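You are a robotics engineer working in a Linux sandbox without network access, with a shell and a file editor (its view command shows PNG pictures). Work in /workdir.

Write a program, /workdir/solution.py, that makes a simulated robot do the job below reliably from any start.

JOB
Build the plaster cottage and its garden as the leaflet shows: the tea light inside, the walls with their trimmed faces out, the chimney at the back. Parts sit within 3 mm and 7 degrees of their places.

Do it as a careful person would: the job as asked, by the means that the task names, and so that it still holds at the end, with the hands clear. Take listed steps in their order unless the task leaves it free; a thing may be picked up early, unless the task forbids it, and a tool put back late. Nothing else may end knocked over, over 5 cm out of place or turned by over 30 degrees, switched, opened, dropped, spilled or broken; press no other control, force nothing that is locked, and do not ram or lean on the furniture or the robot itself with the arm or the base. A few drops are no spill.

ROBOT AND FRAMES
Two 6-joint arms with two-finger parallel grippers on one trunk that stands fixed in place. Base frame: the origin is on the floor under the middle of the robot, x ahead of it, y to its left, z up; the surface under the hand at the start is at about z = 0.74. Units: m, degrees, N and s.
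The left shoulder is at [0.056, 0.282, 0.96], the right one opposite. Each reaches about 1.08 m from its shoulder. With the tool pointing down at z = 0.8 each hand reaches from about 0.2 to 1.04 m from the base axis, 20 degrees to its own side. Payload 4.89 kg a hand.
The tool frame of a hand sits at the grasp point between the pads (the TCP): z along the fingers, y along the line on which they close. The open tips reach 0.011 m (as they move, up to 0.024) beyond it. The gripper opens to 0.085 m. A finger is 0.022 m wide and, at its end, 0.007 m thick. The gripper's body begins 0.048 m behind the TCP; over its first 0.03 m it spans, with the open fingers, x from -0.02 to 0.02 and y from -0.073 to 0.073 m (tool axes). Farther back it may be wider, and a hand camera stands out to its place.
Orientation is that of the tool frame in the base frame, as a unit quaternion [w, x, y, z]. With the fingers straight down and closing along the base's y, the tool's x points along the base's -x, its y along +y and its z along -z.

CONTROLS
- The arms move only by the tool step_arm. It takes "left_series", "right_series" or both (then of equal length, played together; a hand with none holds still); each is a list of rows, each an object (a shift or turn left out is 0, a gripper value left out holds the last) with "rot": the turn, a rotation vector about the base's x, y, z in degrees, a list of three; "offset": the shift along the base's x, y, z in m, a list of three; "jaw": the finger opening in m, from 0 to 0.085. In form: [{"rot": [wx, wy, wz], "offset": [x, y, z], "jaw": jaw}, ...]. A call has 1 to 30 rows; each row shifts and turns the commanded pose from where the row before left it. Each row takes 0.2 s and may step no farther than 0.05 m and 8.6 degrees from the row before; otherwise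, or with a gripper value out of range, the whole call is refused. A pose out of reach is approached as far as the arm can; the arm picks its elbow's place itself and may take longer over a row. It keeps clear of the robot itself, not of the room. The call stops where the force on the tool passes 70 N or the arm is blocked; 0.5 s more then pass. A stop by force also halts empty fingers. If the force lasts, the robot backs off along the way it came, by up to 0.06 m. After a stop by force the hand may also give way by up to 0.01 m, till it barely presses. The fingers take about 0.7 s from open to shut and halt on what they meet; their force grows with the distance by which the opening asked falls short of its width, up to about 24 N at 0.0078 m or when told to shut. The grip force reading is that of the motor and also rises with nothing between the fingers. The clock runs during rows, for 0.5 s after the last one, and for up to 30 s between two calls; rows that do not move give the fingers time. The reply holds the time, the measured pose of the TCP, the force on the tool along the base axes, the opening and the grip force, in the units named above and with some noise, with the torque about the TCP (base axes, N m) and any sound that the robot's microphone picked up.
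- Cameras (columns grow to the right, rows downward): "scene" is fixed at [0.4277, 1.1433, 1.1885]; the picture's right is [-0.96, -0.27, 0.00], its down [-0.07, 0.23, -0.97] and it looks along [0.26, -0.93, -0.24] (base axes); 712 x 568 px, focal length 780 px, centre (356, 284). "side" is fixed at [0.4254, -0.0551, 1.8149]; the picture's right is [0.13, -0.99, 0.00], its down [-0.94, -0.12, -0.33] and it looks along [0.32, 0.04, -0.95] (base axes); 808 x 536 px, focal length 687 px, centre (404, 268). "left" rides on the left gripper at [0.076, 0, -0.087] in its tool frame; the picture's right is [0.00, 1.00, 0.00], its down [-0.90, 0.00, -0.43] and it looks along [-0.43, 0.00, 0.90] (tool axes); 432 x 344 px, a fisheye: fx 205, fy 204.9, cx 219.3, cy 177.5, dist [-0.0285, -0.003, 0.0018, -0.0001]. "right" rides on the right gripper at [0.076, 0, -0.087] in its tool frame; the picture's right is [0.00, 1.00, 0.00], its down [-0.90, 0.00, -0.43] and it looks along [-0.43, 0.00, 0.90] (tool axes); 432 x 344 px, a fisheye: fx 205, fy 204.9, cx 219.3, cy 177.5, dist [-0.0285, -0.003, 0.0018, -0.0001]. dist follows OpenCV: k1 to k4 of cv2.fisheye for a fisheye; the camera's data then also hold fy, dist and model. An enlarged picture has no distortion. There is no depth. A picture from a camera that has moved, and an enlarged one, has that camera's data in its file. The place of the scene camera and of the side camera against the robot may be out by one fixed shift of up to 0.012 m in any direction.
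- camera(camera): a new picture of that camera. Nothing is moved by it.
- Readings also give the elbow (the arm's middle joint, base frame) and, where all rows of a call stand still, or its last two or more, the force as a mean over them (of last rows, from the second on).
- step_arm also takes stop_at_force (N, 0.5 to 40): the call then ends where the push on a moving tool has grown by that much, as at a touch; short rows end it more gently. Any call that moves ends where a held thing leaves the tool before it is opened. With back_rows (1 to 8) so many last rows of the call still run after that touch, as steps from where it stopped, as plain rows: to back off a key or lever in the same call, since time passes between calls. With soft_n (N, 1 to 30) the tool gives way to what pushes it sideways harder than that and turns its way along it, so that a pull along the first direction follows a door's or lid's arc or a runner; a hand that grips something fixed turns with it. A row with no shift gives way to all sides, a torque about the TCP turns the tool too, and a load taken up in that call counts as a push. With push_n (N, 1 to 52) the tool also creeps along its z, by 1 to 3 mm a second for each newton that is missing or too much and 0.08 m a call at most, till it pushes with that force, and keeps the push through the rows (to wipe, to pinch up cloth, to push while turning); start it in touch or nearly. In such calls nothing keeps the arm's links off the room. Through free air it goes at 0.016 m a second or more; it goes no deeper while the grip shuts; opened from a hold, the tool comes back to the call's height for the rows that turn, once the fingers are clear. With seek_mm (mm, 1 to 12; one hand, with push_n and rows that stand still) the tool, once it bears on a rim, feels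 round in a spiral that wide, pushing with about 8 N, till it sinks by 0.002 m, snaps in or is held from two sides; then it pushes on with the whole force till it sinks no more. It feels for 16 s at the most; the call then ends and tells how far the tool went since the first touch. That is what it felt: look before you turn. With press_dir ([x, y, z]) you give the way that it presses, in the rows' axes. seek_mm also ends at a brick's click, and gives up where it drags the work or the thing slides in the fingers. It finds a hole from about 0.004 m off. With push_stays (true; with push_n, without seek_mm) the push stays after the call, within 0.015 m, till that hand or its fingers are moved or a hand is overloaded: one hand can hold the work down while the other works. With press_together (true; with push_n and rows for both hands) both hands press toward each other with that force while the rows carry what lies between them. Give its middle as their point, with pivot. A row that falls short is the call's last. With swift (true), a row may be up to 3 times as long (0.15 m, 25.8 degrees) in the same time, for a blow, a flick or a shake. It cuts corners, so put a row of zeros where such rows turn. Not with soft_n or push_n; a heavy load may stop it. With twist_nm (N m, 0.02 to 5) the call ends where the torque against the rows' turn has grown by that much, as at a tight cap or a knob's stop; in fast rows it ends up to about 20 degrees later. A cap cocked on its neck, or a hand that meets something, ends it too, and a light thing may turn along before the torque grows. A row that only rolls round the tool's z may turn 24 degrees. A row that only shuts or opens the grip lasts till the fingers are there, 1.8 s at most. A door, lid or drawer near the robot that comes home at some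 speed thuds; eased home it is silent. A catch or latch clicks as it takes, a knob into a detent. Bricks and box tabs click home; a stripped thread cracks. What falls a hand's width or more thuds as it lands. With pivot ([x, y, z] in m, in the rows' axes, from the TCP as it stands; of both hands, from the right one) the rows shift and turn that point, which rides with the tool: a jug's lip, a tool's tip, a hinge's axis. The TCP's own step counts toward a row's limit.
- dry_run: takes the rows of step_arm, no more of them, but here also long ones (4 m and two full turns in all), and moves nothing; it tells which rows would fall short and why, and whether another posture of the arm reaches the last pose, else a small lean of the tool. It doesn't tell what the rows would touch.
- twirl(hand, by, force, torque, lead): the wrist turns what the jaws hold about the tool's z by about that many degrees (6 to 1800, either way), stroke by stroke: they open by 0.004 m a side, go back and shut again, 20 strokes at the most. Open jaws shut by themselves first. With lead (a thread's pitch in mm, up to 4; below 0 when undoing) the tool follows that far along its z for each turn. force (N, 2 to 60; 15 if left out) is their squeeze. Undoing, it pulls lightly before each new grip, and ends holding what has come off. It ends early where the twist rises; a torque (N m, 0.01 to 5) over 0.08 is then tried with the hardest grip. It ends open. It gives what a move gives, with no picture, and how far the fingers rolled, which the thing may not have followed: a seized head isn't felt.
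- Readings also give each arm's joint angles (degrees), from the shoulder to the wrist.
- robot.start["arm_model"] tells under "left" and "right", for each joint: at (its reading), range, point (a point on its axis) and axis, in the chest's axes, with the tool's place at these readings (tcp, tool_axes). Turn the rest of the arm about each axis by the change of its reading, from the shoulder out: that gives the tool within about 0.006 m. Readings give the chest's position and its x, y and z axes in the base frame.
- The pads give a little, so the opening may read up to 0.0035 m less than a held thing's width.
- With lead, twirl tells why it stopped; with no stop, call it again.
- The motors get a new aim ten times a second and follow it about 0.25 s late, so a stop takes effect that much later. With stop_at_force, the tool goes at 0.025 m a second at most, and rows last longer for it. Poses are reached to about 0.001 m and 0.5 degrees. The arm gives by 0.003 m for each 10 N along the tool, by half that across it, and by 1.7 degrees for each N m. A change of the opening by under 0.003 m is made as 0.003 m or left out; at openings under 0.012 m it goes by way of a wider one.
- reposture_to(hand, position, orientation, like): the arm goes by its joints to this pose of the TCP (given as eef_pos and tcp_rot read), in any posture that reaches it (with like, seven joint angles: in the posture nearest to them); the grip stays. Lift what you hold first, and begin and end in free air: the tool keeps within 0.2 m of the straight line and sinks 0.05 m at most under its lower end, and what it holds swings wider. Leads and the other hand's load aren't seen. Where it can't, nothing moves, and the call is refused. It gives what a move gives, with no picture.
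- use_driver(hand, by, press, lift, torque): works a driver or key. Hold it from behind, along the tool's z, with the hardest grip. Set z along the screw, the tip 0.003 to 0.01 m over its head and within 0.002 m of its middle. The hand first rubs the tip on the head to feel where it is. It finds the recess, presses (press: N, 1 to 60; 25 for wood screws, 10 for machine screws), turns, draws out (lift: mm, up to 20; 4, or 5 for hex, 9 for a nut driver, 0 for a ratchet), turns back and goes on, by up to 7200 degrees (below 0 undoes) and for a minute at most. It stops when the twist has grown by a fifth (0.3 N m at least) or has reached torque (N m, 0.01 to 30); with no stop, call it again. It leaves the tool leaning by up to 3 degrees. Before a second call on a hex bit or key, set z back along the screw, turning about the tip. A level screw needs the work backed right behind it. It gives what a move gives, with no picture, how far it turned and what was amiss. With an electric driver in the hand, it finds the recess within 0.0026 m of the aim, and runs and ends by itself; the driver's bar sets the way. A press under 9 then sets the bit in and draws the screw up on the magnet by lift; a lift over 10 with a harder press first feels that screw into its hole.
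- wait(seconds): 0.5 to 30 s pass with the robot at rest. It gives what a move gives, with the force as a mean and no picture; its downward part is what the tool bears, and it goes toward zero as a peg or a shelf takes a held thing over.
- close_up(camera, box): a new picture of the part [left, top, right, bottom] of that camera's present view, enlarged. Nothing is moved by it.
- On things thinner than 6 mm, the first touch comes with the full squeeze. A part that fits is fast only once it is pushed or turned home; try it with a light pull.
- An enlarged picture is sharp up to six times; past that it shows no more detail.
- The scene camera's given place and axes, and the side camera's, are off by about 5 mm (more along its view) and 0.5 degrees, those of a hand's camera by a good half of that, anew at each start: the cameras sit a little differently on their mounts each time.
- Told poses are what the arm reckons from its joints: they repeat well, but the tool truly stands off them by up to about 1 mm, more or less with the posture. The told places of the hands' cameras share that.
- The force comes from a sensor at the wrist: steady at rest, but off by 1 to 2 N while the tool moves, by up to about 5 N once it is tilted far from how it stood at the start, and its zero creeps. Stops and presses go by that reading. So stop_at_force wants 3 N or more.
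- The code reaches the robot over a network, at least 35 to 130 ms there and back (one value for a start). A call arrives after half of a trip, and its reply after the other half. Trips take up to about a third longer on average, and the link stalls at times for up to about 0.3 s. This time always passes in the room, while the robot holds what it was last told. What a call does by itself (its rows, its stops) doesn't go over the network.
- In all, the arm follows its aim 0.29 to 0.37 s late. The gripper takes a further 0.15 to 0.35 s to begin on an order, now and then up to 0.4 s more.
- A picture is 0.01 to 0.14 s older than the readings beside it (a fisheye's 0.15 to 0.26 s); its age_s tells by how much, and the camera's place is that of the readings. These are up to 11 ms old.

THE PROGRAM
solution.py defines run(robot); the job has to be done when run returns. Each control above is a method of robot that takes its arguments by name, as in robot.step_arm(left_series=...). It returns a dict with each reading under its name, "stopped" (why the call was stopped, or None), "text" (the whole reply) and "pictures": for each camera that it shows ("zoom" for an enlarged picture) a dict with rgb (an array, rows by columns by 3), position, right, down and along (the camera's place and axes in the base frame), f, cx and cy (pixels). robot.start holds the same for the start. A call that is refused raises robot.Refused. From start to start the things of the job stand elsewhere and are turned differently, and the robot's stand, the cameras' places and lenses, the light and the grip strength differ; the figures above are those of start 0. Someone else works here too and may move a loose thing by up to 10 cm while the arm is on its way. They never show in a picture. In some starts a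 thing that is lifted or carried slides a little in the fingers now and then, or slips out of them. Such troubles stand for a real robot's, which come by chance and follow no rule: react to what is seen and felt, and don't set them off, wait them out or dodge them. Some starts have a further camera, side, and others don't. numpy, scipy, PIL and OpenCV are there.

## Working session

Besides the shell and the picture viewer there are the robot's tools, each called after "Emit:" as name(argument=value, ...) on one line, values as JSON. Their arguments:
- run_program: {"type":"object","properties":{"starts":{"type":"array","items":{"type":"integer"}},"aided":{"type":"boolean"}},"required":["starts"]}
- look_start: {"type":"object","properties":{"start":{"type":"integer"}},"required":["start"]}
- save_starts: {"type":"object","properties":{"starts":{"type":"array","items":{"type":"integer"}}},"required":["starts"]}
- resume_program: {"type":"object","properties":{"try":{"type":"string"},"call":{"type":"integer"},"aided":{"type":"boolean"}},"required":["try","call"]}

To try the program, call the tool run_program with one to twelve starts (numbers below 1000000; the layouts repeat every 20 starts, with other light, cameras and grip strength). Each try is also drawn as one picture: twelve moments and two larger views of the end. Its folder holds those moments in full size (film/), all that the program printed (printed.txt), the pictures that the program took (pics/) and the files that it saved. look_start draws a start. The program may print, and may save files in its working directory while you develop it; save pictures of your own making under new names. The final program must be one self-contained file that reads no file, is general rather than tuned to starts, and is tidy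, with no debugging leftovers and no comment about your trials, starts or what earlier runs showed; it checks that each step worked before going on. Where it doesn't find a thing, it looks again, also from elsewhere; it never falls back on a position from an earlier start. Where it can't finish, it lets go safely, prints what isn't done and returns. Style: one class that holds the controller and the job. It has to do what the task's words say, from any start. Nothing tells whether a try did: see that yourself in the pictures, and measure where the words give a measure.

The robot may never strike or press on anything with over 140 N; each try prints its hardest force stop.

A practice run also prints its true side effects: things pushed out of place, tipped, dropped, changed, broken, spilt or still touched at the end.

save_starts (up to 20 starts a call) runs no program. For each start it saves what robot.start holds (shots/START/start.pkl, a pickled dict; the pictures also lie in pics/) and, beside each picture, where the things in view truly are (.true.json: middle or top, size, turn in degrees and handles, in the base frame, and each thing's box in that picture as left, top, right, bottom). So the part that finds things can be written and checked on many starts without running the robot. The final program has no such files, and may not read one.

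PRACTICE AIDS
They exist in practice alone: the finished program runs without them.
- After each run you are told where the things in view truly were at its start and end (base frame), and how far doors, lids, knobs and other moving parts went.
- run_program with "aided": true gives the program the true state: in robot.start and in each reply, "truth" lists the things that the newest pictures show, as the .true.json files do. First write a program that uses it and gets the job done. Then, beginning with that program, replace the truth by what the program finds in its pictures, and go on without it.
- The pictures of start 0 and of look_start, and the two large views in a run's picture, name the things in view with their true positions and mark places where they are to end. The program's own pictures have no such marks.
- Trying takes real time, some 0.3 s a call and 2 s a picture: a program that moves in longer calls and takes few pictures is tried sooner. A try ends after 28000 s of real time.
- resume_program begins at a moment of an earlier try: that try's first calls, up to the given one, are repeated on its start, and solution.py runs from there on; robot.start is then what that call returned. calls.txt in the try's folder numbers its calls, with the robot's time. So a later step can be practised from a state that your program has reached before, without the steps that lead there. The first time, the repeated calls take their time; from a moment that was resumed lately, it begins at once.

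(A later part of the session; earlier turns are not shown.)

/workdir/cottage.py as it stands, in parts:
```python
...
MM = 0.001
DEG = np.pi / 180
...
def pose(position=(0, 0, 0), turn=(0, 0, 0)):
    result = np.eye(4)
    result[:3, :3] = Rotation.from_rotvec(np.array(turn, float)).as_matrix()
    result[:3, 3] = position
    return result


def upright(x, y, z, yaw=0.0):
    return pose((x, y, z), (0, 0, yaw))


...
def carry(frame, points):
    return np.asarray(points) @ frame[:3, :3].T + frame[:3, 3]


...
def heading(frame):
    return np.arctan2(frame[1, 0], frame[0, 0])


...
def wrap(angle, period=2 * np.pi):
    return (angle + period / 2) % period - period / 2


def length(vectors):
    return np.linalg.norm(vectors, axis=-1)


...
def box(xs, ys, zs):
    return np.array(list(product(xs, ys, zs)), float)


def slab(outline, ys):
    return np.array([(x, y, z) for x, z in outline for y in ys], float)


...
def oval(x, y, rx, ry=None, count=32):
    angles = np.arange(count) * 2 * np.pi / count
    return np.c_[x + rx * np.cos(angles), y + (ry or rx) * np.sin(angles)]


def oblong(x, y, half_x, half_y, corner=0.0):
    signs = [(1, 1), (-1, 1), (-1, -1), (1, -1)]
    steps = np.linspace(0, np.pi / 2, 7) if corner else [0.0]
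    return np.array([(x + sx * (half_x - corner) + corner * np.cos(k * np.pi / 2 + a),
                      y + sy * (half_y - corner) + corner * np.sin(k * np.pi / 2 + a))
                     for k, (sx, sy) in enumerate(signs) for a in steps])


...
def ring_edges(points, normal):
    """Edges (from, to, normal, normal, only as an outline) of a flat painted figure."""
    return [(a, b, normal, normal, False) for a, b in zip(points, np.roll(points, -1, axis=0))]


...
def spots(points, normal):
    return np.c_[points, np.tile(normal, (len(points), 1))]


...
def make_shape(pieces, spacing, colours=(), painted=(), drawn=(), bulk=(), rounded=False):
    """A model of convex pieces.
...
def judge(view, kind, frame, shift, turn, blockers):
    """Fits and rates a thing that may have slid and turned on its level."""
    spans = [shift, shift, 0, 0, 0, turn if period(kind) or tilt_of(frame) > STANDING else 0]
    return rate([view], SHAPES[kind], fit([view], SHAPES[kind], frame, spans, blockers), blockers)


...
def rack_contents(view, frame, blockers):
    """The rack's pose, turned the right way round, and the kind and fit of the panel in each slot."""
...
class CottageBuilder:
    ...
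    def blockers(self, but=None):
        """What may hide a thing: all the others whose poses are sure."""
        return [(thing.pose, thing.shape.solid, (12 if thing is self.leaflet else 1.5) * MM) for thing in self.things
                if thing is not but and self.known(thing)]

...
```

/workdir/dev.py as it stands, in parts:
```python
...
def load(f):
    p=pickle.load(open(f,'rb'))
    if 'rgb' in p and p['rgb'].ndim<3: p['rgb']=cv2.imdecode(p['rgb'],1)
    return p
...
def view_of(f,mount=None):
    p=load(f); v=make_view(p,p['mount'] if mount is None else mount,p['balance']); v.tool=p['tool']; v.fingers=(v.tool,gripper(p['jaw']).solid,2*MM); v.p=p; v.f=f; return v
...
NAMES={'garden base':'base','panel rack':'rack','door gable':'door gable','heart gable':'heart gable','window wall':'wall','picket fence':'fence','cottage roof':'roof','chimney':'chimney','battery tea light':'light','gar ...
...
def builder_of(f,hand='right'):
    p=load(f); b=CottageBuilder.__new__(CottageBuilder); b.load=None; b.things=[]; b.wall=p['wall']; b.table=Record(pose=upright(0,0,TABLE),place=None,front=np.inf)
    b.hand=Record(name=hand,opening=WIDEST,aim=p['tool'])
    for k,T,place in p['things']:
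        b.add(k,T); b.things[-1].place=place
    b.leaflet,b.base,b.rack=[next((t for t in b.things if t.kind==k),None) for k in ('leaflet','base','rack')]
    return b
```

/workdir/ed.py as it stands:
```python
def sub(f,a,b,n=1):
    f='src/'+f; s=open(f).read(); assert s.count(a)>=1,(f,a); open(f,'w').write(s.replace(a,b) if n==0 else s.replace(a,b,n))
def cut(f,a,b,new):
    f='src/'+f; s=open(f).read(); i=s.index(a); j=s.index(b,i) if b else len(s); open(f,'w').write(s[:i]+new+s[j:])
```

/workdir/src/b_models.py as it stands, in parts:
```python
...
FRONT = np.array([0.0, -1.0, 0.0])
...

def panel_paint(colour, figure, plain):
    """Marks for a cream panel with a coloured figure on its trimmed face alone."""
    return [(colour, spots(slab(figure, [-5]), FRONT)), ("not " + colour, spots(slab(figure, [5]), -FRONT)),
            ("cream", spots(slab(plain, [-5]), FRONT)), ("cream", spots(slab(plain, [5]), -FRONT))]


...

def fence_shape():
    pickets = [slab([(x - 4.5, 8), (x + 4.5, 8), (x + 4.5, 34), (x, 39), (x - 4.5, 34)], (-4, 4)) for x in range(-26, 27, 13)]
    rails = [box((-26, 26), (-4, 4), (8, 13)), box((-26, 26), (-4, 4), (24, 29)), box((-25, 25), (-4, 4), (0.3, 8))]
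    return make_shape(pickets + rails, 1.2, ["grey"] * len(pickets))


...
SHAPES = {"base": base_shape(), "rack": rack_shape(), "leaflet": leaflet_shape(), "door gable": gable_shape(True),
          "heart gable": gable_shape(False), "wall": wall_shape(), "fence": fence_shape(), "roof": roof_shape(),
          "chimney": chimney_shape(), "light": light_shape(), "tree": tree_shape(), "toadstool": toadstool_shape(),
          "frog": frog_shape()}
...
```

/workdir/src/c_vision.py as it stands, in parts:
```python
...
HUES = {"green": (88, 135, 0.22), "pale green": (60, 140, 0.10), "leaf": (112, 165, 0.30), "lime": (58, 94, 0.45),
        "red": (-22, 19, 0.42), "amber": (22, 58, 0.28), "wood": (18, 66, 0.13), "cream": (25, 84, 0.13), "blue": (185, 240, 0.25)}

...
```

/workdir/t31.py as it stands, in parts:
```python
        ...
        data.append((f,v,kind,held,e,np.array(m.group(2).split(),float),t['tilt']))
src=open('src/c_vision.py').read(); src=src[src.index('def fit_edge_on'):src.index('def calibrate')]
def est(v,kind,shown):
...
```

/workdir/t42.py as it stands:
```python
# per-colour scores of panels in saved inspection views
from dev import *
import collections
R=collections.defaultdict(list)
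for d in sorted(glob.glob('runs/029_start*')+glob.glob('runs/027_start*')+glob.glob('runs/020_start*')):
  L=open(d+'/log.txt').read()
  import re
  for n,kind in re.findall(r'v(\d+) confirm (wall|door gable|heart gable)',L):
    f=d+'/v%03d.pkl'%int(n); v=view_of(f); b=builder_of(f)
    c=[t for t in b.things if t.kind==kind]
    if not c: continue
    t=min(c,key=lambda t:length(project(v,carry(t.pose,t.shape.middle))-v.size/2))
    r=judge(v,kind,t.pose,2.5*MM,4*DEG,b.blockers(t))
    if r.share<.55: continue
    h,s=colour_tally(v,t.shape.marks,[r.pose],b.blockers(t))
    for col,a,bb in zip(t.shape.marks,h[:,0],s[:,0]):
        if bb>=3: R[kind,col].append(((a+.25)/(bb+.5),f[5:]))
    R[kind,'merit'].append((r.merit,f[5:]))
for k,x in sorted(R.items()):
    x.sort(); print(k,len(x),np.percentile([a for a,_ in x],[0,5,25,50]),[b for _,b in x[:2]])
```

Emit:
run_program(starts=[120,121,122,123,124,125,126,127], aided=true)

```text
start 120: the program ran to its end; ended at 783 s after 412 calls; force stops 0; side effects: none; picture: runs/030_start120/film.png
truly, at the start (base frame, m): garden base middle [0.825, -0.091, 0.748], turned -87.0 degrees; door gable middle [0.822, 0.287, 0.797], turned -61.0 degrees; heart gable middle [0.875, 0.188, 0.797], turned -61.0 degrees; window wall middle [0.765, 0.256, 0.776], turned -61.0 degrees; picket fence middle [0.708, 0.224, 0.768], turned -61.0 degrees; window wall middle [0.818, 0.157, 0.776], turned -61.0 degrees; picket fence middle [0.761, 0.126, 0.768], turned -61.0 degrees; cottage roof middle [0.745, -0.31, 0.78], turned -84.0 degrees; chimney middle [0.971, -0.479, 0.754], turned 64.0 degrees; battery tea light middle [0.667, 0.021, 0.758], turned -141.0 degrees; garden tree middle [0.65, -0.17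, 0.772], turned 34.0 degrees; garden tree middle [0.671, -0.455, 0.772], turned -132.0 degrees; toadstool middle [0.626, -0.246, 0.758], turned -36.0 degrees; pond frog middle [0.652, -0.059, 0.746], turned 97.0 degrees; panel rack middle [0.792, 0.206, 0.748], turned -61.0 degrees; gift bow cast middle [0.727, 0.471, 0.746], turned -75.0 degrees
truly, at the end (base frame, m): garden base middle [0.824, -0.091, 0.748], turned -88.0 degrees; door gable middle [0.891, -0.089, 0.797], turned -87.0 degrees; heart gable middle [0.811, -0.092, 0.797], turned 92.0 degrees; window wall middle [0.765, 0.256, 0.776], turned -61.0 degrees; picket fence middle [0.708, 0.224, 0.768], turned -61.0 degrees; window wall middle [0.818, 0.157, 0.776], turned -61.0 degrees; picket fence middle [0.761, 0.126, 0.768], turned -61.0 degrees; cottage roof middle [0.745, -0.31, 0.78], turned -84.0 degrees; chimney middle [0.971, -0.479, 0.754], turned 64.0 degrees; battery tea light middle [0.851, -0.09, 0.766], turned -157.0 degrees; garden tree middle [0.65, -0.17, 0.772], turned 34.0 degrees; garden tree middle [0.671, -0.455, 0.772], turned -132.0 degrees; toadstool middle [0.626, -0.246, 0.758], turned -36.0 degrees; pond frog middle [0.652, -0.059, 0.746], turned 97.0 degrees
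tea light: the light slipped
front gable: the door gable isn't where it was
front gable: the door gable isn't where it was
front gable: the door gable isn't where it was
front gable: the door gable isn't where it was
front gable: the door gable isn't where it was
front gable: the door gable isn't where it was
front gable: the door gable isn't where it was
Not done: front gable, left wall, right wall, roof, chimney, left tree, right tree, frog, toadstool, left fence, right fence

start 121: the program ran to its end; ended at 781 s after 439 calls; force stops 0; side effects: none; picture: runs/030_start121/film.png
truly, at the start (base frame, m): garden base middle [0.868, -0.186, 0.748], turned 96.0 degrees; door gable middle [0.892, 0.119, 0.797], turned -95.0 degrees; heart gable middle [0.882, 0.007, 0.797], turned -95.0 degrees; window wall middle [0.827, 0.124, 0.776], turned -95.0 degrees; picket fence middle [0.762, 0.13, 0.768], turned -95.0 degrees; window wall middle [0.817, 0.013, 0.776], turned -95.0 degrees; picket fence middle [0.752, 0.019, 0.768], turned -95.0 degrees; cottage roof middle [0.876, -0.421, 0.78], turned 4.0 degrees; chimney middle [0.946, -0.525, 0.754], turned -87.0 degrees; battery tea light middle [0.712, -0.134, 0.758], turned -131.0 degrees; garden tree middle [0.734, -0.359, 0.772], turned -173.0 degrees; garden tree middle [0.763, -0.523, 0.772], turned 166.0 degrees; toadstool middle [0.682, -0.063, 0.758], turned -173.0 degrees; pond frog middle [0.725, -0.292, 0.746], turned 75.0 degrees; gift bow cast middle [0.727, 0.371, 0.746], turned -75.0 degrees; gift heart cast middle [0.811, 0.373, 0.746], turned -50.0 degrees
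truly, at the end (base frame, m): garden base middle [0.869, -0.186, 0.748], turned 96.0 degrees; door gable middle [0.8, -0.193, 0.797], turned 96.0 degrees; heart gable middle [0.882, 0.007, 0.797], turned -95.0 degrees; window wall middle [0.827, 0.124, 0.776], turned -95.0 degrees; picket fence middle [0.762, 0.13, 0.768], turned -95.0 degrees; window wall middle [0.817, 0.013, 0.776], turned -95.0 degrees; picket fence middle [0.752, 0.019, 0.768], turned -95.0 degrees; cottage roof middle [0.876, -0.421, 0.78], turned 4.0 degrees; chimney middle [0.946, -0.525, 0.754], turned -87.0 degrees; battery tea light middle [0.841, -0.189, 0.766], turned -140.0 degrees; garden tree middle [0.734, -0.359, 0.772], turned -173.0 degrees; garden tree middle [0.763, -0.523, 0.772], turned 166.0 degrees; toadstool middle [0.682, -0.063, 0.758], turned -173.0 degrees; pond frog middle [0.725, -0.292, 0.746], turned 75.0 degrees
back gable: the heart gable isn't where it was
back gable: the heart gable isn't where it was
back gable: the heart gable isn't where it was
back gable: the heart gable isn't where it was
back gable: the heart gable isn't where it was
back gable: the heart gable isn't where it was
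back gable: the heart gable isn't where it was
Not done: back gable, front gable, left wall, right wall, roof, chimney, left tree, right tree, frog, toadstool, left fence, right fence

start 122: the program ran to its end; ended at 582 s after 339 calls; force stops 0; side effects: none; picture: runs/030_start122/film.png
truly, at the start (base frame, m): garden base middle [0.756, -0.179, 0.748], turned -76.0 degrees; door gable middle [0.722, 0.157, 0.797], turned -80.0 degrees; heart gable middle [0.741, 0.047, 0.797], turned -80.0 degrees; window wall middle [0.658, 0.146, 0.776], turned -80.0 degrees; picket fence middle [0.594, 0.134, 0.768], turned -80.0 degrees; window wall middle [0.677, 0.036, 0.776], turned -80.0 degrees; picket fence middle [0.613, 0.024, 0.768], turned -80.0 degrees; cottage roof middle [0.687, -0.58, 0.78], turned 108.0 degrees; chimney middle [0.82, -0.483, 0.754], turned 11.0 degrees; battery tea light middle [0.595, -0.108, 0.758], turned -57.0 degrees; garden tree middle [0.886, -0.52, 0.772], turned 88.0 degrees; garden tree middle [0.939, -0.514, 0.772], turned 77.0 degrees; toadstool middle [0.893, -0.449, 0.758], turned -104.0 degrees; pond frog middle [0.598, -0.22, 0.746], turned -32.0 degrees; panel rack middle [0.668, 0.091, 0.748], turned -80.0 degrees; gift bow cast middle [0.677, 0.371, 0.746], turned -75.0 degrees
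truly, at the end (base frame, m): garden base middle [0.753, -0.178, 0.748], turned -64.0 degrees; door gable middle [0.814, -0.149, 0.797], turned -65.0 degrees; heart gable middle [0.741, -0.183, 0.798], turned -64.0 degrees; window wall middle [0.658, 0.146, 0.776], turned -80.0 degrees; picket fence middle [0.594, 0.134, 0.768], turned -80.0 degrees; window wall middle [0.677, 0.036, 0.776], turned -80.0 degrees; picket fence middle [0.613, 0.024, 0.768], turned -80.0 degrees; cottage roof middle [0.687, -0.58, 0.78], turned 108.0 degrees; chimney middle [0.82, -0.483, 0.754], turned 11.0 degrees; battery tea light middle [0.778, -0.166, 0.766], turned -46.0 degrees; garden tree middle [0.886, -0.52, 0.772], turned 88.0 degrees; garden tree middle [0.939, -0.514, 0.772], turned 77.0 degrees; toadstool middle [0.893, -0.449, 0.758], turned -104.0 degrees; pond frog middle [0.598, -0.22, 0.746], turned -32.0 degrees; mini sanding block middle [0.61, 0.59, 0.748], turned -78.0 degrees
front gable: the door gable isn't where it was
front gable: the door gable isn't where it was
front gable: the door gable isn't where it was
front gable: the door gable isn't where it was
front gable: the base isn't where it was
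front gable: the door gable isn't where it was
front gable: the door gable isn't where it was
Not done: front gable, left wall, right wall, roof, chimney, left tree, right tree, frog, toadstool, left fence, right fence

start 123: the program ran to its end; ended at 2159 s after 884 calls; force stops 0; side effects: none; picture: runs/030_start123/film.png
truly, at the start (base frame, m): garden base middle [0.764, -0.179, 0.748], turned 89.0 degrees; door gable middle [0.74, 0.182, 0.797], turned -108.0 degrees; heart gable middle [0.706, 0.075, 0.797], turned -108.0 degrees; window wall middle [0.678, 0.202, 0.776], turned -108.0 degrees; picket fence middle [0.616, 0.222, 0.768], turned -108.0 degrees; window wall middle [0.644, 0.096, 0.776], turned -108.0 degrees; picket fence middle [0.582, 0.116, 0.768], turned -108.0 degrees; cottage roof middle [0.778, -0.434, 0.78], turned -62.0 degrees; chimney middle [0.947, -0.576, 0.754], turned 87.0 degrees; battery tea light middle [0.584, -0.174, 0.758], turned 173.0 degrees; garden tree middle [0.584, -0.436, 0.772], turned -5.0 degrees; garden tree middle [0.658, -0.544, 0.772], turned 121.0 degrees; toadstool middle [0.54, -0.38, 0.758], turned -143.0 degrees; pond frog middle [0.626, -0.043, 0.746], turned 62.0 degrees; panel rack middle [0.661, 0.149, 0.748], turned -108.0 degrees
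truly, at the end (base frame, m): garden base middle [0.764, -0.179, 0.748], turned 89.0 degrees; door gable middle [0.763, 0.242, 0.756], turned 138.0 degrees; heart gable middle [0.705, 0.075, 0.797], turned -107.0 degrees; window wall middle [0.678, 0.202, 0.776], turned -108.0 degrees; picket fence middle [0.616, 0.222, 0.768], turned -108.0 degrees; window wall middle [0.644, 0.096, 0.776], turned -108.0 degrees; picket fence middle [0.582, 0.116, 0.768], turned -108.0 degrees; cottage roof middle [0.778, -0.434, 0.78], turned -62.0 degrees; chimney middle [0.947, -0.576, 0.754], turned 87.0 degrees; battery tea light middle [0.736, -0.177, 0.766], turned 167.0 degrees; garden tree middle [0.584, -0.436, 0.772], turned -5.0 degrees; garden tree middle [0.658, -0.544, 0.772], turned 121.0 degrees; toadstool middle [0.54, -0.38, 0.758], turned -143.0 degrees; pond frog middle [0.626, -0.043, 0.746], turned 62.0 degrees; mini sanding block middle [0.56, 0.64, 0.748], turned -78.0 degrees; gift butterfly cast middle [0.627, 0.51, 0.746], turned -110.0 degrees
tea light: the light slipped
back gable: the heart gable slipped
back gable: the heart gable isn't where it was
back gable: the heart gable isn't where it was
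back gable: the heart gable isn't where it was
back gable: the heart gable isn't where it was
back gable: the heart gable isn't where it was
back gable: the heart gable isn't where it was
Not done: back gable, front gable, left wall, right wall, roof, chimney, left tree, right tree, frog, toadstool, left fence, right fence

start 124: the program ran to its end; ended at 825 s after 387 calls; force stops 0; side effects: none; picture: runs/030_start124/film.png
truly, at the start (base frame, m): garden base middle [0.836, -0.141, 0.748], turned -93.0 degrees; door gable middle [0.879, 0.207, 0.797], turned -105.0 degrees; heart gable middle [0.849, 0.099, 0.797], turned -105.0 degrees; window wall middle [0.816, 0.224, 0.776], turned -105.0 degrees; picket fence middle [0.753, 0.242, 0.768], turned -105.0 degrees; window wall middle [0.786, 0.116, 0.776], turned -105.0 degrees; picket fence middle [0.724, 0.134, 0.768], turned -105.0 degrees; cottage roof middle [0.749, -0.543, 0.78], turned 109.0 degrees; chimney middle [0.869, -0.319, 0.754], turned -176.0 degrees; battery tea light middle [0.651, 0.068, 0.758], turned -4.0 degrees; garden tree middle [0.68, -0.043, 0.772], turned -15.0 degrees; garden tree middle [0.811, -0.336, 0.772], turned 23.0 degrees; toadstool middle [0.68, -0.301, 0.758], turned -163.0 degrees; pond frog middle [0.856, -0.403, 0.746], turned 93.0 degrees; panel rack middle [0.801, 0.17, 0.748], turned -105.0 degrees; gift bow cast middle [0.677, 0.421, 0.746], turned -75.0 degrees
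truly, at the end (base frame, m): garden base middle [0.836, -0.141, 0.748], turned -93.0 degrees; door gable middle [0.835, 0.201, 0.788], turned -117.0 degrees; heart gable middle [0.849, 0.098, 0.797], turned -105.0 degrees; window wall middle [0.809, 0.226, 0.777], turned -105.0 degrees; picket fence middle [0.753, 0.242, 0.768], turned -105.0 degrees; window wall middle [0.786, 0.116, 0.776], turned -105.0 degrees; picket fence middle [0.724, 0.134, 0.768], turned -105.0 degrees; cottage roof middle [0.749, -0.543, 0.78], turned 109.0 degrees; chimney middle [0.869, -0.319, 0.754], turned -176.0 degrees; battery tea light middle [0.864, -0.141, 0.766], turned -17.0 degrees; garden tree middle [0.68, -0.043, 0.772], turned -15.0 degrees; garden tree middle [0.811, -0.336, 0.772], turned 23.0 degrees; toadstool middle [0.68, -0.301, 0.758], turned -163.0 degrees; pond frog middle [0.856, -0.403, 0.746], turned 93.0 degrees; mini sanding block middle [0.61, 0.64, 0.748], turned -78.0 degrees
tea light: the light slipped
back gable: the heart gable slipped
back gable: the heart gable isn't where it was
back gable: the heart gable isn't where it was
back gable: the heart gable isn't where it was
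back gable: the heart gable isn't where it was
back gable: the heart gable isn't where it was
back gable: the heart gable isn't where it was
Not done: back gable, front gable, left wall, right wall, roof, chimney, left tree, right tree, frog, toadstool, left fence, right fence

start 125: the program ran to its end; ended at 610 s after 352 calls; force stops 0; side effects: none; picture: runs/030_start125/film.png
truly, at the start (base frame, m): garden base middle [0.875, -0.189, 0.748], turned -93.0 degrees; door gable middle [0.826, 0.137, 0.797], turned -84.0 degrees; heart gable middle [0.837, 0.025, 0.797], turned -84.0 degrees; window wall middle [0.761, 0.13, 0.776], turned -84.0 degrees; picket fence middle [0.696, 0.123, 0.768], turned -84.0 degrees; window wall middle [0.773, 0.018, 0.776], turned -84.0 degrees; picket fence middle [0.708, 0.011, 0.768], turned -84.0 degrees; cottage roof middle [0.829, -0.416, 0.78], turned 35.0 degrees; chimney middle [1.014, -0.517, 0.754], turned -43.0 degrees; battery tea light middle [0.735, -0.226, 0.758], turned -119.0 degrees; garden tree middle [0.863, -0.618, 0.772], turned -65.0 degrees; garden tree middle [0.613, -0.345, 0.772], turned -149.0 degrees; toadstool middle [0.676, -0.365, 0.758], turned -84.0 degrees; pond frog middle [0.646, -0.453, 0.746], turned 68.0 degrees; panel rack middle [0.767, 0.074, 0.748], turned -84.0 degrees; gift bow cast middle [0.727, 0.371, 0.746], turned -75.0 degrees
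truly, at the end (base frame, m): garden base middle [0.875, -0.189, 0.748], turned -93.0 degrees; door gable middle [0.943, -0.192, 0.797], turned -93.0 degrees; heart gable middle [0.862, -0.188, 0.798], turned 87.0 degrees; window wall middle [0.761, 0.13, 0.776], turned -84.0 degrees; picket fence middle [0.696, 0.123, 0.768], turned -84.0 degrees; window wall middle [0.773, 0.018, 0.776], turned -84.0 degrees; picket fence middle [0.708, 0.011, 0.768], turned -84.0 degrees; cottage roof middle [0.829, -0.416, 0.78], turned 35.0 degrees; chimney middle [1.014, -0.517, 0.754], turned -43.0 degrees; battery tea light middle [0.903, -0.19, 0.766], turned -108.0 degrees; garden tree middle [0.863, -0.618, 0.772], turned -65.0 degrees; garden tree middle [0.613, -0.345, 0.772], turned -149.0 degrees; toadstool middle [0.676, -0.365, 0.758], turned -84.0 degrees; pond frog middle [0.646, -0.453, 0.746], turned 68.0 degrees
front gable: the door gable isn't where it was
front gable: the door gable isn't where it was
front gable: the door gable isn't where it was
front gable: the door gable isn't where it was
front gable: the door gable isn't where it was
front gable: the door gable isn't where it was
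front gable: the door gable isn't where it was
Not done: front gable, left wall, right wall, roof, chimney, left tree, right tree, frog, toadstool, left fence, right fence

start 126: the program ran to its end; ended at 1867 s after 821 calls; force stops 0; side effects: none; picture: runs/030_start126/film.png
truly, at the start (base frame, m): garden base middle [0.725, -0.013, 0.748], turned -2.0 degrees; door gable middle [0.86, 0.31, 0.797], turned -96.0 degrees; heart gable middle [0.848, 0.199, 0.797], turned -96.0 degrees; window wall middle [0.795, 0.317, 0.776], turned -96.0 degrees; picket fence middle [0.73, 0.324, 0.768], turned -96.0 degrees; window wall middle [0.783, 0.206, 0.776], turned -96.0 degrees; picket fence middle [0.718, 0.213, 0.768], turned -96.0 degrees; cottage roof middle [0.717, -0.272, 0.78], turned -132.0 degrees; chimney middle [0.805, -0.154, 0.754], turned 63.0 degrees; battery tea light middle [0.564, 0.094, 0.758], turned 42.0 degrees; garden tree middle [0.536, -0.331, 0.772], turned 139.0 degrees; garden tree middle [0.592, -0.482, 0.772], turned 83.0 degrees; toadstool middle [0.608, 0.19, 0.758], turned -73.0 degrees; pond frog middle [0.574, -0.154, 0.746], turned 106.0 degrees; gift bow cast middle [0.627, 0.521, 0.746], turned -75.0 degrees; gift heart cast middle [0.711, 0.523, 0.746], turned -50.0 degrees
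truly, at the end (base frame, m): garden base middle [0.726, -0.013, 0.748], turned -2.0 degrees; door gable middle [0.728, 0.055, 0.797], turned -2.0 degrees; heart gable middle [0.726, -0.025, 0.797], turned 178.0 degrees; window wall middle [0.692, 0.016, 0.776], turned -92.0 degrees; picket fence middle [0.732, 0.324, 0.768], turned -97.0 degrees; window wall middle [0.763, 0.014, 0.777], turned 88.0 degrees; picket fence middle [0.72, 0.213, 0.768], turned -96.0 degrees; cottage roof middle [0.717, -0.272, 0.78], turned -132.0 degrees; chimney middle [0.805, -0.154, 0.754], turned 63.0 degrees; battery tea light middle [0.727, 0.015, 0.765], turned 43.0 degrees; garden tree middle [0.536, -0.331, 0.772], turned 139.0 degrees; garden tree middle [0.592, -0.482, 0.772], turned 83.0 degrees; toadstool middle [0.608, 0.19, 0.758], turned -73.0 degrees; pond frog middle [0.574, -0.154, 0.746], turned 106.0 degrees; gift bow cast middle [0.627, 0.521, 0.746], turned -75.0 degrees; gift butterfly cast middle [0.627, 0.61, 0.746], turned -110.0 degrees
back gable: the rack isn't where it was
back gable: the heart gable isn't where it was
left wall: the wall isn't where it was
left wall: the wall isn't where it was
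left wall: the wall slipped
right wall: the wall slipped
front gable: the door gable isn't where it was
front gable: the door gable isn't where it was
front gable: the door gable isn't where it was
front gable: the door gable isn't where it was
front gable: the door gable isn't where it was
front gable: the door gable isn't where it was
front gable: the door gable isn't where it was
Not done: front gable, roof, chimney, left tree, right tree, frog, toadstool, left fence, right fence

start 127: the program ran to its end; ended at 838 s after 394 calls; force stops 0; side effects: none; picture: runs/030_start127/film.png
truly, at the start (base frame, m): garden base middle [0.794, -0.128, 0.748], turned -83.0 degrees; door gable middle [0.863, 0.281, 0.797], turned -86.0 degrees; heart gable middle [0.871, 0.17, 0.797], turned -86.0 degrees; window wall middle [0.799, 0.277, 0.776], turned -86.0 degrees; picket fence middle [0.734, 0.272, 0.768], turned -86.0 degrees; window wall middle [0.806, 0.165, 0.776], turned -86.0 degrees; picket fence middle [0.742, 0.16, 0.768], turned -86.0 degrees; cottage roof middle [0.836, -0.545, 0.78], turned 93.0 degrees; chimney middle [0.857, -0.397, 0.754], turned 24.0 degrees; battery tea light middle [0.573, 0.051, 0.758], turned -57.0 degrees; garden tree middle [0.85, -0.286, 0.772], turned 87.0 degrees; garden tree middle [0.724, -0.425, 0.772], turned 149.0 degrees; toadstool middle [0.652, -0.098, 0.758], turned 113.0 degrees; pond frog middle [0.646, -0.341, 0.746], turned -159.0 degrees; gift bow cast middle [0.677, 0.471, 0.746], turned -75.0 degrees; panel rack middle [0.803, 0.221, 0.748], turned -86.0 degrees
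truly, at the end (base frame, m): garden base middle [0.794, -0.128, 0.748], turned -83.0 degrees; door gable middle [0.861, -0.12, 0.797], turned -82.0 degrees; heart gable middle [0.781, -0.122, 0.788], turned -81.0 degrees; window wall middle [0.799, 0.276, 0.776], turned -86.0 degrees; picket fence middle [0.735, 0.272, 0.768], turned -86.0 degrees; window wall middle [0.807, 0.164, 0.776], turned -86.0 degrees; picket fence middle [0.742, 0.16, 0.768], turned -86.0 degrees; cottage roof middle [0.836, -0.545, 0.78], turned 93.0 degrees; chimney middle [0.857, -0.397, 0.754], turned 24.0 degrees; battery tea light middle [0.821, -0.124, 0.766], turned -79.0 degrees; garden tree middle [0.85, -0.286, 0.772], turned 87.0 degrees; garden tree middle [0.724, -0.425, 0.772], turned 149.0 degrees; toadstool middle [0.652, -0.098, 0.758], turned 113.0 degrees; pond frog middle [0.646, -0.341, 0.746], turned -159.0 degrees
front gable: the door gable isn't where it was
front gable: the door gable isn't where it was
front gable: the door gable isn't where it was
front gable: the door gable isn't where it was
front gable: the door gable isn't where it was
front gable: the door gable isn't where it was
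front gable: the door gable isn't where it was
Not done: front gable, left wall, right wall, roof, chimney, left tree, right tree, frog, toadstool, left fence, right fence
```

```bash
cd /workdir && python3 - <<'E'
from ed import *
sub('c_vision.py','''"red": (-22, 19, 0.42), "amber": (22, 58, 0.28), "wood": (18, 66, 0.13), "cream": (25, 84, 0.13), "blue": (185, 240, 0.25)}''','''"red": (-22, 19, 0.42), "rust": (-22, 31, 0.35), "amber": (22, 58, 0.28), "wood": (18, 66, 0.13), "cream": (25, 84, 0.13),
        "blue": (185, 240, 0.25)}''')
cut('b_models.py','def panel_paint(','def fence_shape','''def panel_paint(plain, figures, absent=()):
    """Marks for a cream panel whose coloured figures are on its trimmed face; its back shows none of them, nor the absent."""
    return ([(colour, spots(slab(points, [-5]), FRONT)) for colour, points in (("cream", plain), *figures)]
            + [("not " + colour, spots(slab(points, [5]), -FRONT)) for colour, points in (*figures, *absent)]
            + [("cream", spots(slab(plain, [5]), -FRONT))])


def gable_shape(with_door):
    body = [(-40, 8), (40, 8), (40, 58), (0, 98), (-40, 58)]
    trim = [(-35.3, 12.7), (35.3, 12.7), (35.3, 56), (0, 91.4), (-35.3, 56)]
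    door = ("blue", oval(0, 28, 7, 11, 10))
    heart = ("rust", [(side * x, z) for x, z in ((17, 51), (15, 44), (9, 36), (3, 31)) for side in (1, -1)])
    plain = [(side * x, z) for x, z in ((19, 21), (27, 21), (27, 31), (28, 41), (28, 51), (15, 66)) for side in (1, -1)]
    painted = panel_paint(plain, [door], [heart]) if with_door else panel_paint(plain, [heart], [door])
    return make_shape([slab(body, (-5, 5)), box((-22, 22), (-5, 5), (0.3, 8))], 1.5, painted=painted,
                      drawn=ring_edges(slab(trim, [-5.1]), FRONT))


def wall_shape():
    shutters = [oblong(x, 33, 5.5, 12) for x in (-18.5, 18.5)]
    painted = panel_paint(list(product((-29, -15, 0, 15, 29), (13, 51))), [("blue", list(product((-21, -16, 16, 21), (27, 33, 39))))])
    return make_shape([box((-34, 34), (-5, 5), (8, 56)), box((-18, 18), (-5, 5), (0.3, 8))], 1.5, painted=painted,
                      drawn=[edge for figure in shutters for edge in ring_edges(slab(figure, [-5.1]), FRONT)])


''')
E
cat > t44.py <<'E'
# rack reading margins in all saved runs
from dev import *
import re
for d in sorted(sum([glob.glob(f'runs/{r}_start*') for r in sys.argv[1:]],[])):
    fs=sorted(glob.glob(d+'/v0[0-3]*.pkl')); last=None
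    for f in fs:
        p=load(f)
        if p['hand']=='left' and sum(t[0]=='door gable' for t in p['things'])==6: last=f
        elif last: nxt=f; break
    mount=next(load(f)['mount'] for f in sorted(glob.glob(d+'/v*.pkl')) if f>last and load(f)['hand']=='left') if any(load(f)['hand']=='left' for f in sorted(glob.glob(d+'/v*.pkl'))[:70] if f>last) else None
    if mount is None: continue
    v=view_of(last,mount); b=builder_of(nxt); b.things=[t for t in b.things if t.kind not in('wall','fence','door gable','heart gable')]
    fr,panels=rack_contents(v,b.rack.pose,b.blockers()); out=[]
    for k,(kind,f) in enumerate(panels[:4]):
        t=min(v.p['truth'],key=lambda t:length(np.array(t['centre'])-carry(f.pose,SHAPES[kind].middle)))
        ok=NAMES[t['name']]==kind and abs(wrap(heading(f.pose)-t['yaw']*DEG))<.2
        others=[(g.pose,SHAPES[kk].solid,2*MM) for j,(kk,g) in enumerate(panels) if j!=k]
        alt=[judge(v,kk,f.pose@upright(0,0,0,y),2*MM,2*DEG,b.blockers()+others).merit for kk,y in ([(kind,np.pi)]+([({'door gable':'heart gable','heart gable':'door gable'}[kind],y) for y in(0,np.pi)] if 'gable' in kind else []))]
        out.append(('' if ok else 'BAD ')+kind[0]+'%.2f/%.2f'%(f.merit,max(alt)))
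    print(d[5:],*out)
E
(python3 t44.py 030 029 > tmp/a.txt & python3 t44.py 027 020 > tmp/b.txt; wait); cat tmp/a.txt tmp/b.txt; python3 t42.py
```

```text
029_start112 h0.92/0.32 d0.86/0.37 w0.89/0.23 w0.92/0.24
029_start113 h0.93/0.33 d0.88/0.38 w0.89/0.23 w0.96/0.25
029_start114 h0.95/0.33 d0.88/0.39 w0.91/0.24 w0.91/0.24
029_start115 h0.94/0.32 d0.86/0.36 w0.93/0.25 w0.92/0.24
029_start116 h0.96/0.34 d0.87/0.38 w0.93/0.24 w0.93/0.25
029_start118 h0.94/0.33 d0.87/0.39 w0.92/0.24 w0.87/0.23
029_start119 h0.93/0.32 d0.89/0.39 w0.93/0.25 w0.91/0.24
030_start120 h0.94/0.33 d0.87/0.38 w0.86/0.22 w0.93/0.25
030_start123 h0.93/0.32 d0.87/0.38 w0.92/0.24 w0.92/0.24
030_start124 h0.94/0.33 d0.88/0.39 w0.94/0.25 w0.93/0.24
030_start126 BAD d0.04/0.05 BAD h0.03/0.02 BAD w0.34/0.10 BAD w0.40/0.09
030_start127 h0.93/0.33 d0.88/0.39 w0.88/0.23 w0.90/0.24
020_start0 h0.94/0.33 d0.87/0.38 w0.87/0.23 w0.92/0.25
020_start10 h0.92/0.33 d0.88/0.39 w0.92/0.25 w0.91/0.24
020_start13 h0.95/0.34 d0.88/0.39 w0.89/0.23 w0.93/0.25
020_start9 h0.95/0.33 d0.88/0.39 w0.90/0.24 w0.90/0.23
027_start100 h0.95/0.34 d0.88/0.39 w0.87/0.23 w0.93/0.25
027_start104 h0.94/0.33 d0.89/0.39 w0.93/0.25 w0.94/0.25
027_start12 h0.94/0.33 d0.87/0.39 w0.88/0.23 w0.91/0.24
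027_start13 h0.95/0.34 d0.88/0.39 w0.88/0.23 w0.95/0.25
027_start4 h0.93/0.32 d0.88/0.39 w0.91/0.24 w0.92/0.25
('door gable', 'blue') 35 [0.77 0.83 0.88 0.88] ['020_start11/v027.pkl', '027_start4/v031.pkl']
('door gable', 'cream') 42 [0.8  0.98 0.98 0.98] ['029_start119/v031.pkl', '020_start9/v034.pkl']
('door gable', 'merit') 42 [0.74 0.79 0.85 0.87] ['029_start119/v031.pkl', '020_start11/v027.pkl']
('door gable', 'not blue') 7 [0.98 0.98 0.98 0.98] ['020_start13/v041.pkl', '020_start9/v034.pkl']
('door gable', 'not rust') 7 [0.97 0.97 0.97 0.97] ['020_start13/v041.pkl', '020_start9/v034.pkl']
('heart gable', 'cream') 45 [0.98 0.98 0.98 0.98] ['020_start0/v033.pkl', '020_start0/v037.pkl']
('heart gable', 'merit') 46 [0.56 0.81 0.88 0.92] ['020_start9/v029.pkl', '027_start105/v024.pkl']
('heart gable', 'not blue') 16 [0.98 0.98 0.98 0.98] ['020_start0/v037.pkl', '020_start0/v041.pkl']
('heart gable', 'not rust') 16 [0.97 0.97 0.97 0.97] ['020_start0/v037.pkl', '020_start0/v041.pkl']
('heart gable', 'rust') 29 [0.87 0.95 0.97 0.97] ['027_start100/v038.pkl', '029_start118/v030.pkl']
('wall', 'blue') 69 [0.96 0.98 0.98 0.98] ['020_start11/v037.pkl', '027_start102/v037.pkl']
('wall', 'cream') 82 [0.63 0.8  0.95 0.98] ['027_start100/v057.pkl', '029_start118/v054.pkl']
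('wall', 'merit') 96 [0.34 0.42 0.8  0.89] ['029_start119/v152.pkl', '029_start119/v100.pkl']
('wall', 'not blue') 12 [0.96 0.97 0.98 0.98] ['020_start0/v056.pkl', '020_start9/v044.pkl']
```

```bash
cd /workdir && cut -c1-170 runs/030_start126/log.txt | grep -v -E "line |in hand|squeeze|confirm base" | head -75
```

```text
FAULTS [('left fence', 0.0), ('left wall', 0.4), ('right fence', 0.0), ('right wall', 0.15)]
7s c5 r v1 sighting base 0.73 err [  0.1 -11.    0. ] yaw 0.2 tilt 0
7s c5 r v1 sighting rack 0.55 
7s c5 r v1 sighting leaflet 0.75 
18s c13 r calibrated [ 5.2  2.1 -7.8 -0.2  0.1  0.1] z 0.7400 err [-0.8  0.4  0. ] yaw 0.3 tilt 0
21s c15 r v6 sighting roof 0.21 err [-0.2  0.1  0. ] yaw 0.6 tilt 0
21s c15 r v6 sighting chimney 0.69 err [-1.2  0.8  0.1] yaw 1.9 tilt 0
27s c21 r v9 sighting tree 0.84 err [-0.5  0.2  0. ] yaw -0.0 tilt 0
33s c25 r v11 sighting roof 0.82 err [-0.1  1.3  0. ] yaw 0.7 tilt 0
33s c25 r v11 sighting tree 0.96 err [ 0.2 -0.2  0. ] yaw -0.0 tilt 0
33s c25 r v11 sighting frog 0.73 err [-0.5  1.1  0.1] yaw 3.1 tilt 0
36s c27 r v12 sighting light 0.46 err [-0.9  1.3 -0.5] yaw 0.0 tilt 0
50s c35 l v15 sighting toadstool 0.84 err [1.3 3.9 0. ] yaw -0.0 tilt 0
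50s c35 l v15 sighting light 0.73 err [ 0.9  2.6 -0.5] yaw 0.0 tilt 0
61s c43 l calibrated [-2.3  2.9 -0.1  0.8 -0.1  0.3] z 0.7400 err [ -4.8 -18.3   0. ] yaw -0.4 tilt 0
61s c43 l == PLAN tea light left  cost 0.7 [ -0.    0.   33.2   0.    0.  165. ] w 36 at [564.9  96.6 740.    0.    0.    0. ] cpu 1
66s c45 l v20 confirm light  merit 0.55 share 0.60 n 162 d [ 0.1 -1.3  0. ] err [ 1.   1.3 -0.5] yaw 0.0 tilt 0
67s c47 l v21 hover light share 0.50 merit 0.47 n 190 [ 2.8 -1.3  0. ] err [ 1.   1.3 -0.5] yaw 0.0 tilt 0
69s c48 l   feel True  [-0.1  0.5  0.1 -0.1  0.1  0.2] [ 1.6  0.9 -0.4]
73s c51 l   gripped light [-1.2  0.   0.3] gap 35.5 10.8
87s c60 l   feel False load [ 0.1 -0.2 14.4  0.2 -0.   0.1] [ 0.8 -0.4  0.8]
94s c61 l   SEEK [ -0.7  -2.9 -10.4] it sank and bears again, or is held from two sides; the comm
98s c65 l v24 confirm light  merit 0.81 share 0.89 n 154 d [-0.2 -0.9  0. ] err [ 0.7  1.2 -0.5] yaw -0.0 tilt 0
98s c65 l misfit 0.31 tea light [-0.1 -0.9  0.   0.   0.   0. ]
98s c65 l == PLAN back gable left  cost 0.4 [ 0.  -0.  76.5 -0.  -0.  -0. ] w 10 at [855.6 292.8 748.    0.    0.  -96.8] cpu 0
102s c67 l v25 confirm rack FAIL merit 0.11 share 0.20 n 117 d [0.1 0.1 0.2] err [ -4.6 -18.1   0. ] yaw -0.2 tilt 0
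103s c69 l v26 confirm rack FAIL merit 0.15 share 0.38 n 74 d [ 0.4 -0.1 -1. ] err [ -4.3 -18.4   0. ] yaw -1.4 tilt 0
103s c69 l MISS rack inspect 1541
103s c69 l RECOVER NoneType: None
108s c73 l v27 sighting rack 0.40 err [16.6 -1.3  0. ] yaw -0.8 tilt 0
110s c75 l v28 sighting rack 0.48 err [ 10.  -15.2   0. ] yaw 90.0 tilt 0
113s c77 l v29 sighting rack 0.76 err [-3.2  2.2  0. ] yaw -1.2 tilt 0
113s c77 l == PLAN back gable left  cost 0.3 [ 0.  -0.  76.5 -0.  -0.  -0. ] w 10 at [857.9 312.3 748.    0.    0.  -97.5] cpu 0
116s c79 l v30 confirm rack  merit 0.59 share 0.62 n 118 d [0.9 0.5 0.8] err [-2.2  2.7  0. ] yaw -0.3 tilt 0
116s c79 l v30 confirm heart gable FAIL merit 0.25 share 0.93 n 408 d [ 2.9 -2.   0.5] err [ 13.  112.8   0.1] yaw -0.2 tilt 0
118s c81 l v31 confirm rack  merit 0.95 share 0.97 n 67 d [ 1.2 -0.4 -0.1] err [-1.1  2.2  0. ] yaw -0.5 tilt 0
118s c81 l v31 confirm heart gable FAIL merit 0.26 share 0.96 n 408 d [ 0.2 -1.5  0.5] err [ 11.5 112.7   0.1] yaw -0.3 tilt 0
118s c81 l MISS heart gable inspect 1541
118s c81 l RECOVER NoneType: None
121s c83 l LOCATE heart gable 0.859 0.313
122s c85 l v32 confirm rack  merit 0.73 share 0.78 n 317 d [-3.  -0.1  0.2] err [-4.1  2.1  0. ] yaw -0.3 tilt 0
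130s c89 l HUNT [32, 33, 34] heart gable merit 0.88 share 0.89 whole 0.87 tilt 1 [859.3 312.  750.5   0.6  -0.9  84. ] err [ 10.5 112.5   2.6] yaw -180.0 tilt 0
130s c89 l == PLAN back gable left  cost 0.4 [ 0.  -0.  76.5 -0.  -0.  -0. ] w 10 at [858.5 311.5 748.    0.    0.   84. ] cpu 0
139s c91 l v35 confirm heart gable  merit 0.77 share 0.80 n 237 d [2.8 0.5 0.3] err [ 13.3 113.1   0.1] yaw -179.6 tilt 0
142s c93 l v36 hover heart gable share 0.79 merit 0.47 n 130 [-0.5  0.5 -0.8] err [ 13.3 113.1   0.1] yaw -179.6 tilt 0
147s c94 l   feel True  [ 0.2  0.8 -0.5 -0.1  0.1 -0. ] [ 0.7 -0.1  0.3]
150s c97 l   gripped heart gable [113.9  -2.   -0.1] gap 10.1 19.7
152s c98 l   TRUE-SLIDE heart gable [  0.   -0.1 -22.3] tilt 0 gap 10.1 z 0.797 rows 4
156s c99 l   TRUE-SLIDE heart gable [  0.1 147.3 -93.9] tilt 0 gap 10.1 z 0.797 rows 16
158s c101 l   TRUE-SLIDE heart gable [ 1.9  1.2 76.1] tilt 0 gap 10.1 z 0.797 rows 5
170s c108 l   TRUE-SLIDE heart gable [-1.4  0.1 30. ] tilt 0 gap 10.1 z 0.797 rows 34
170s c108 l   feel False load [-0.1 -0.2 18.5 -0.1  0.1 -0.1] [-0.4 -0.2  0.3]
175s c112 l v39 confirm heart gable FAIL merit 0.17 share 0.63 n 400 d [ 0.8  1.3 -0.9] err [-119.6 -141.6    0.1] yaw -86.8 tilt 0
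178s c114 l v40 confirm heart gable  merit 0.38 share 0.64 n 415 d [ 0.8  0.9 -1.1] err [-119.4 -141.7    0.1] yaw -87.2 tilt 0
178s c114 l misfit 0.39 back gable [-0.7 -0.9 -0.   0.   0.  -1.1]
178s c114 l == PLAN front gable left  cost 0.4 [ -0.    0.   76.5  -0.    0.  180. ] w 10 at [843.2 200.8 748.    0.    0.   83.8] cpu 0
181s c116 l v41 confirm rack  merit 0.61 share 0.65 n 228 d [ 4.4 -1.6 -0.5] err [0.3 0.5 0. ] yaw -0.7 tilt 0
181s c116 l v41 confirm door gable  merit 0.90 share 0.92 n 237 d [2.5 1.  0.2] err [117.6 143.8  -4.9] yaw 87.5 tilt 8
181s c116 l == PLAN front gable left  cost 0.4 [ -0.    0.   76.5  -0.    0.  180. ] w 10 at [849.6 199.8 748.    0.    0.   83.5] cpu 0
182s c118 l v42 confirm rack  merit 0.66 share 0.68 n 185 d [-0.1  0.   0.1] err [0.2 0.5 0. ] yaw -0.6 tilt 0
182s c118 l v42 confirm door gable  merit 0.89 share 0.91 n 237 d [-0.5  0.1  0.1] err [117.2 144.   -4.9] yaw 87.8 tilt 8
186s c120 l v43 hover door gable share 0.88 merit 0.53 n 132 [-2.7  2.1  0.2] err [117.2 144.   -4.9] yaw 87.8 tilt 8
190s c121 l   feel True  [-0.1 -0.1  0.2 -0.2  0.3  0.1] [ 0.9  0.1 -0.3]
194s c124 l   gripped door gable [-155.6  101.     4.8] gap 10.1 19.2
196s c125 l   TRUE-SLIDE door gable [ -0.   -0.2 -22.3] tilt 8 gap 10.1 z 0.802 rows 4
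200s c126 l   TRUE-SLIDE door gable [160.5 -20.8 -94. ] tilt 8 gap 10.1 z 0.802 rows 15
202s c128 l   TRUE-SLIDE door gable [-0.9 -0.1 85.9] tilt 8 gap 10.1 z 0.802 rows 5
213s c135 l   TRUE-SLIDE door gable [-1.6  1.5 28.2] tilt 8 gap 10.1 z 0.802 rows 26
213s c135 l   feel False load [-0.1 -0.2  8.2 -0.2 -0.1 -0. ] [-0.2 -0.8  0.5]
219s c139 l v46 confirm door gable  merit 0.91 share 0.95 n 269 d [ 1.6 -0.9  0.2] err [ -5.5 -79.7  -4.9] yaw 2.3 tilt 8
219s c139 l misfit 0.61 front gable [ 1.6 -0.9  0.   0.   0.   0.2]
219s c139 l == PLAN left wall left  cost 0.5 [ -0.    0.   55.5  -0.    0.  180. ] w 10 at [798.1 318.1 748.    0.    0.   83.1] cpu 0
222s c141 l v47 confirm rack  merit 0.63 share 0.64 n 326 d [1.8 1.  0.1] err [2.  1.5 0. ] yaw -0.5 tilt 0
222s c141 l v47 confirm wall FAIL merit 0.19 share 0.78 n 166 d [-2.5 -0.   0.1] err [2.3 2.1 0.1] yaw 179.3 tilt 0
223s c143 l v48 confirm rack  merit 0.76 share 0.77 n 303 d [-1.6  0.5  0. ] err [0.4 2.1 0. ] yaw -0.5 tilt 0
```

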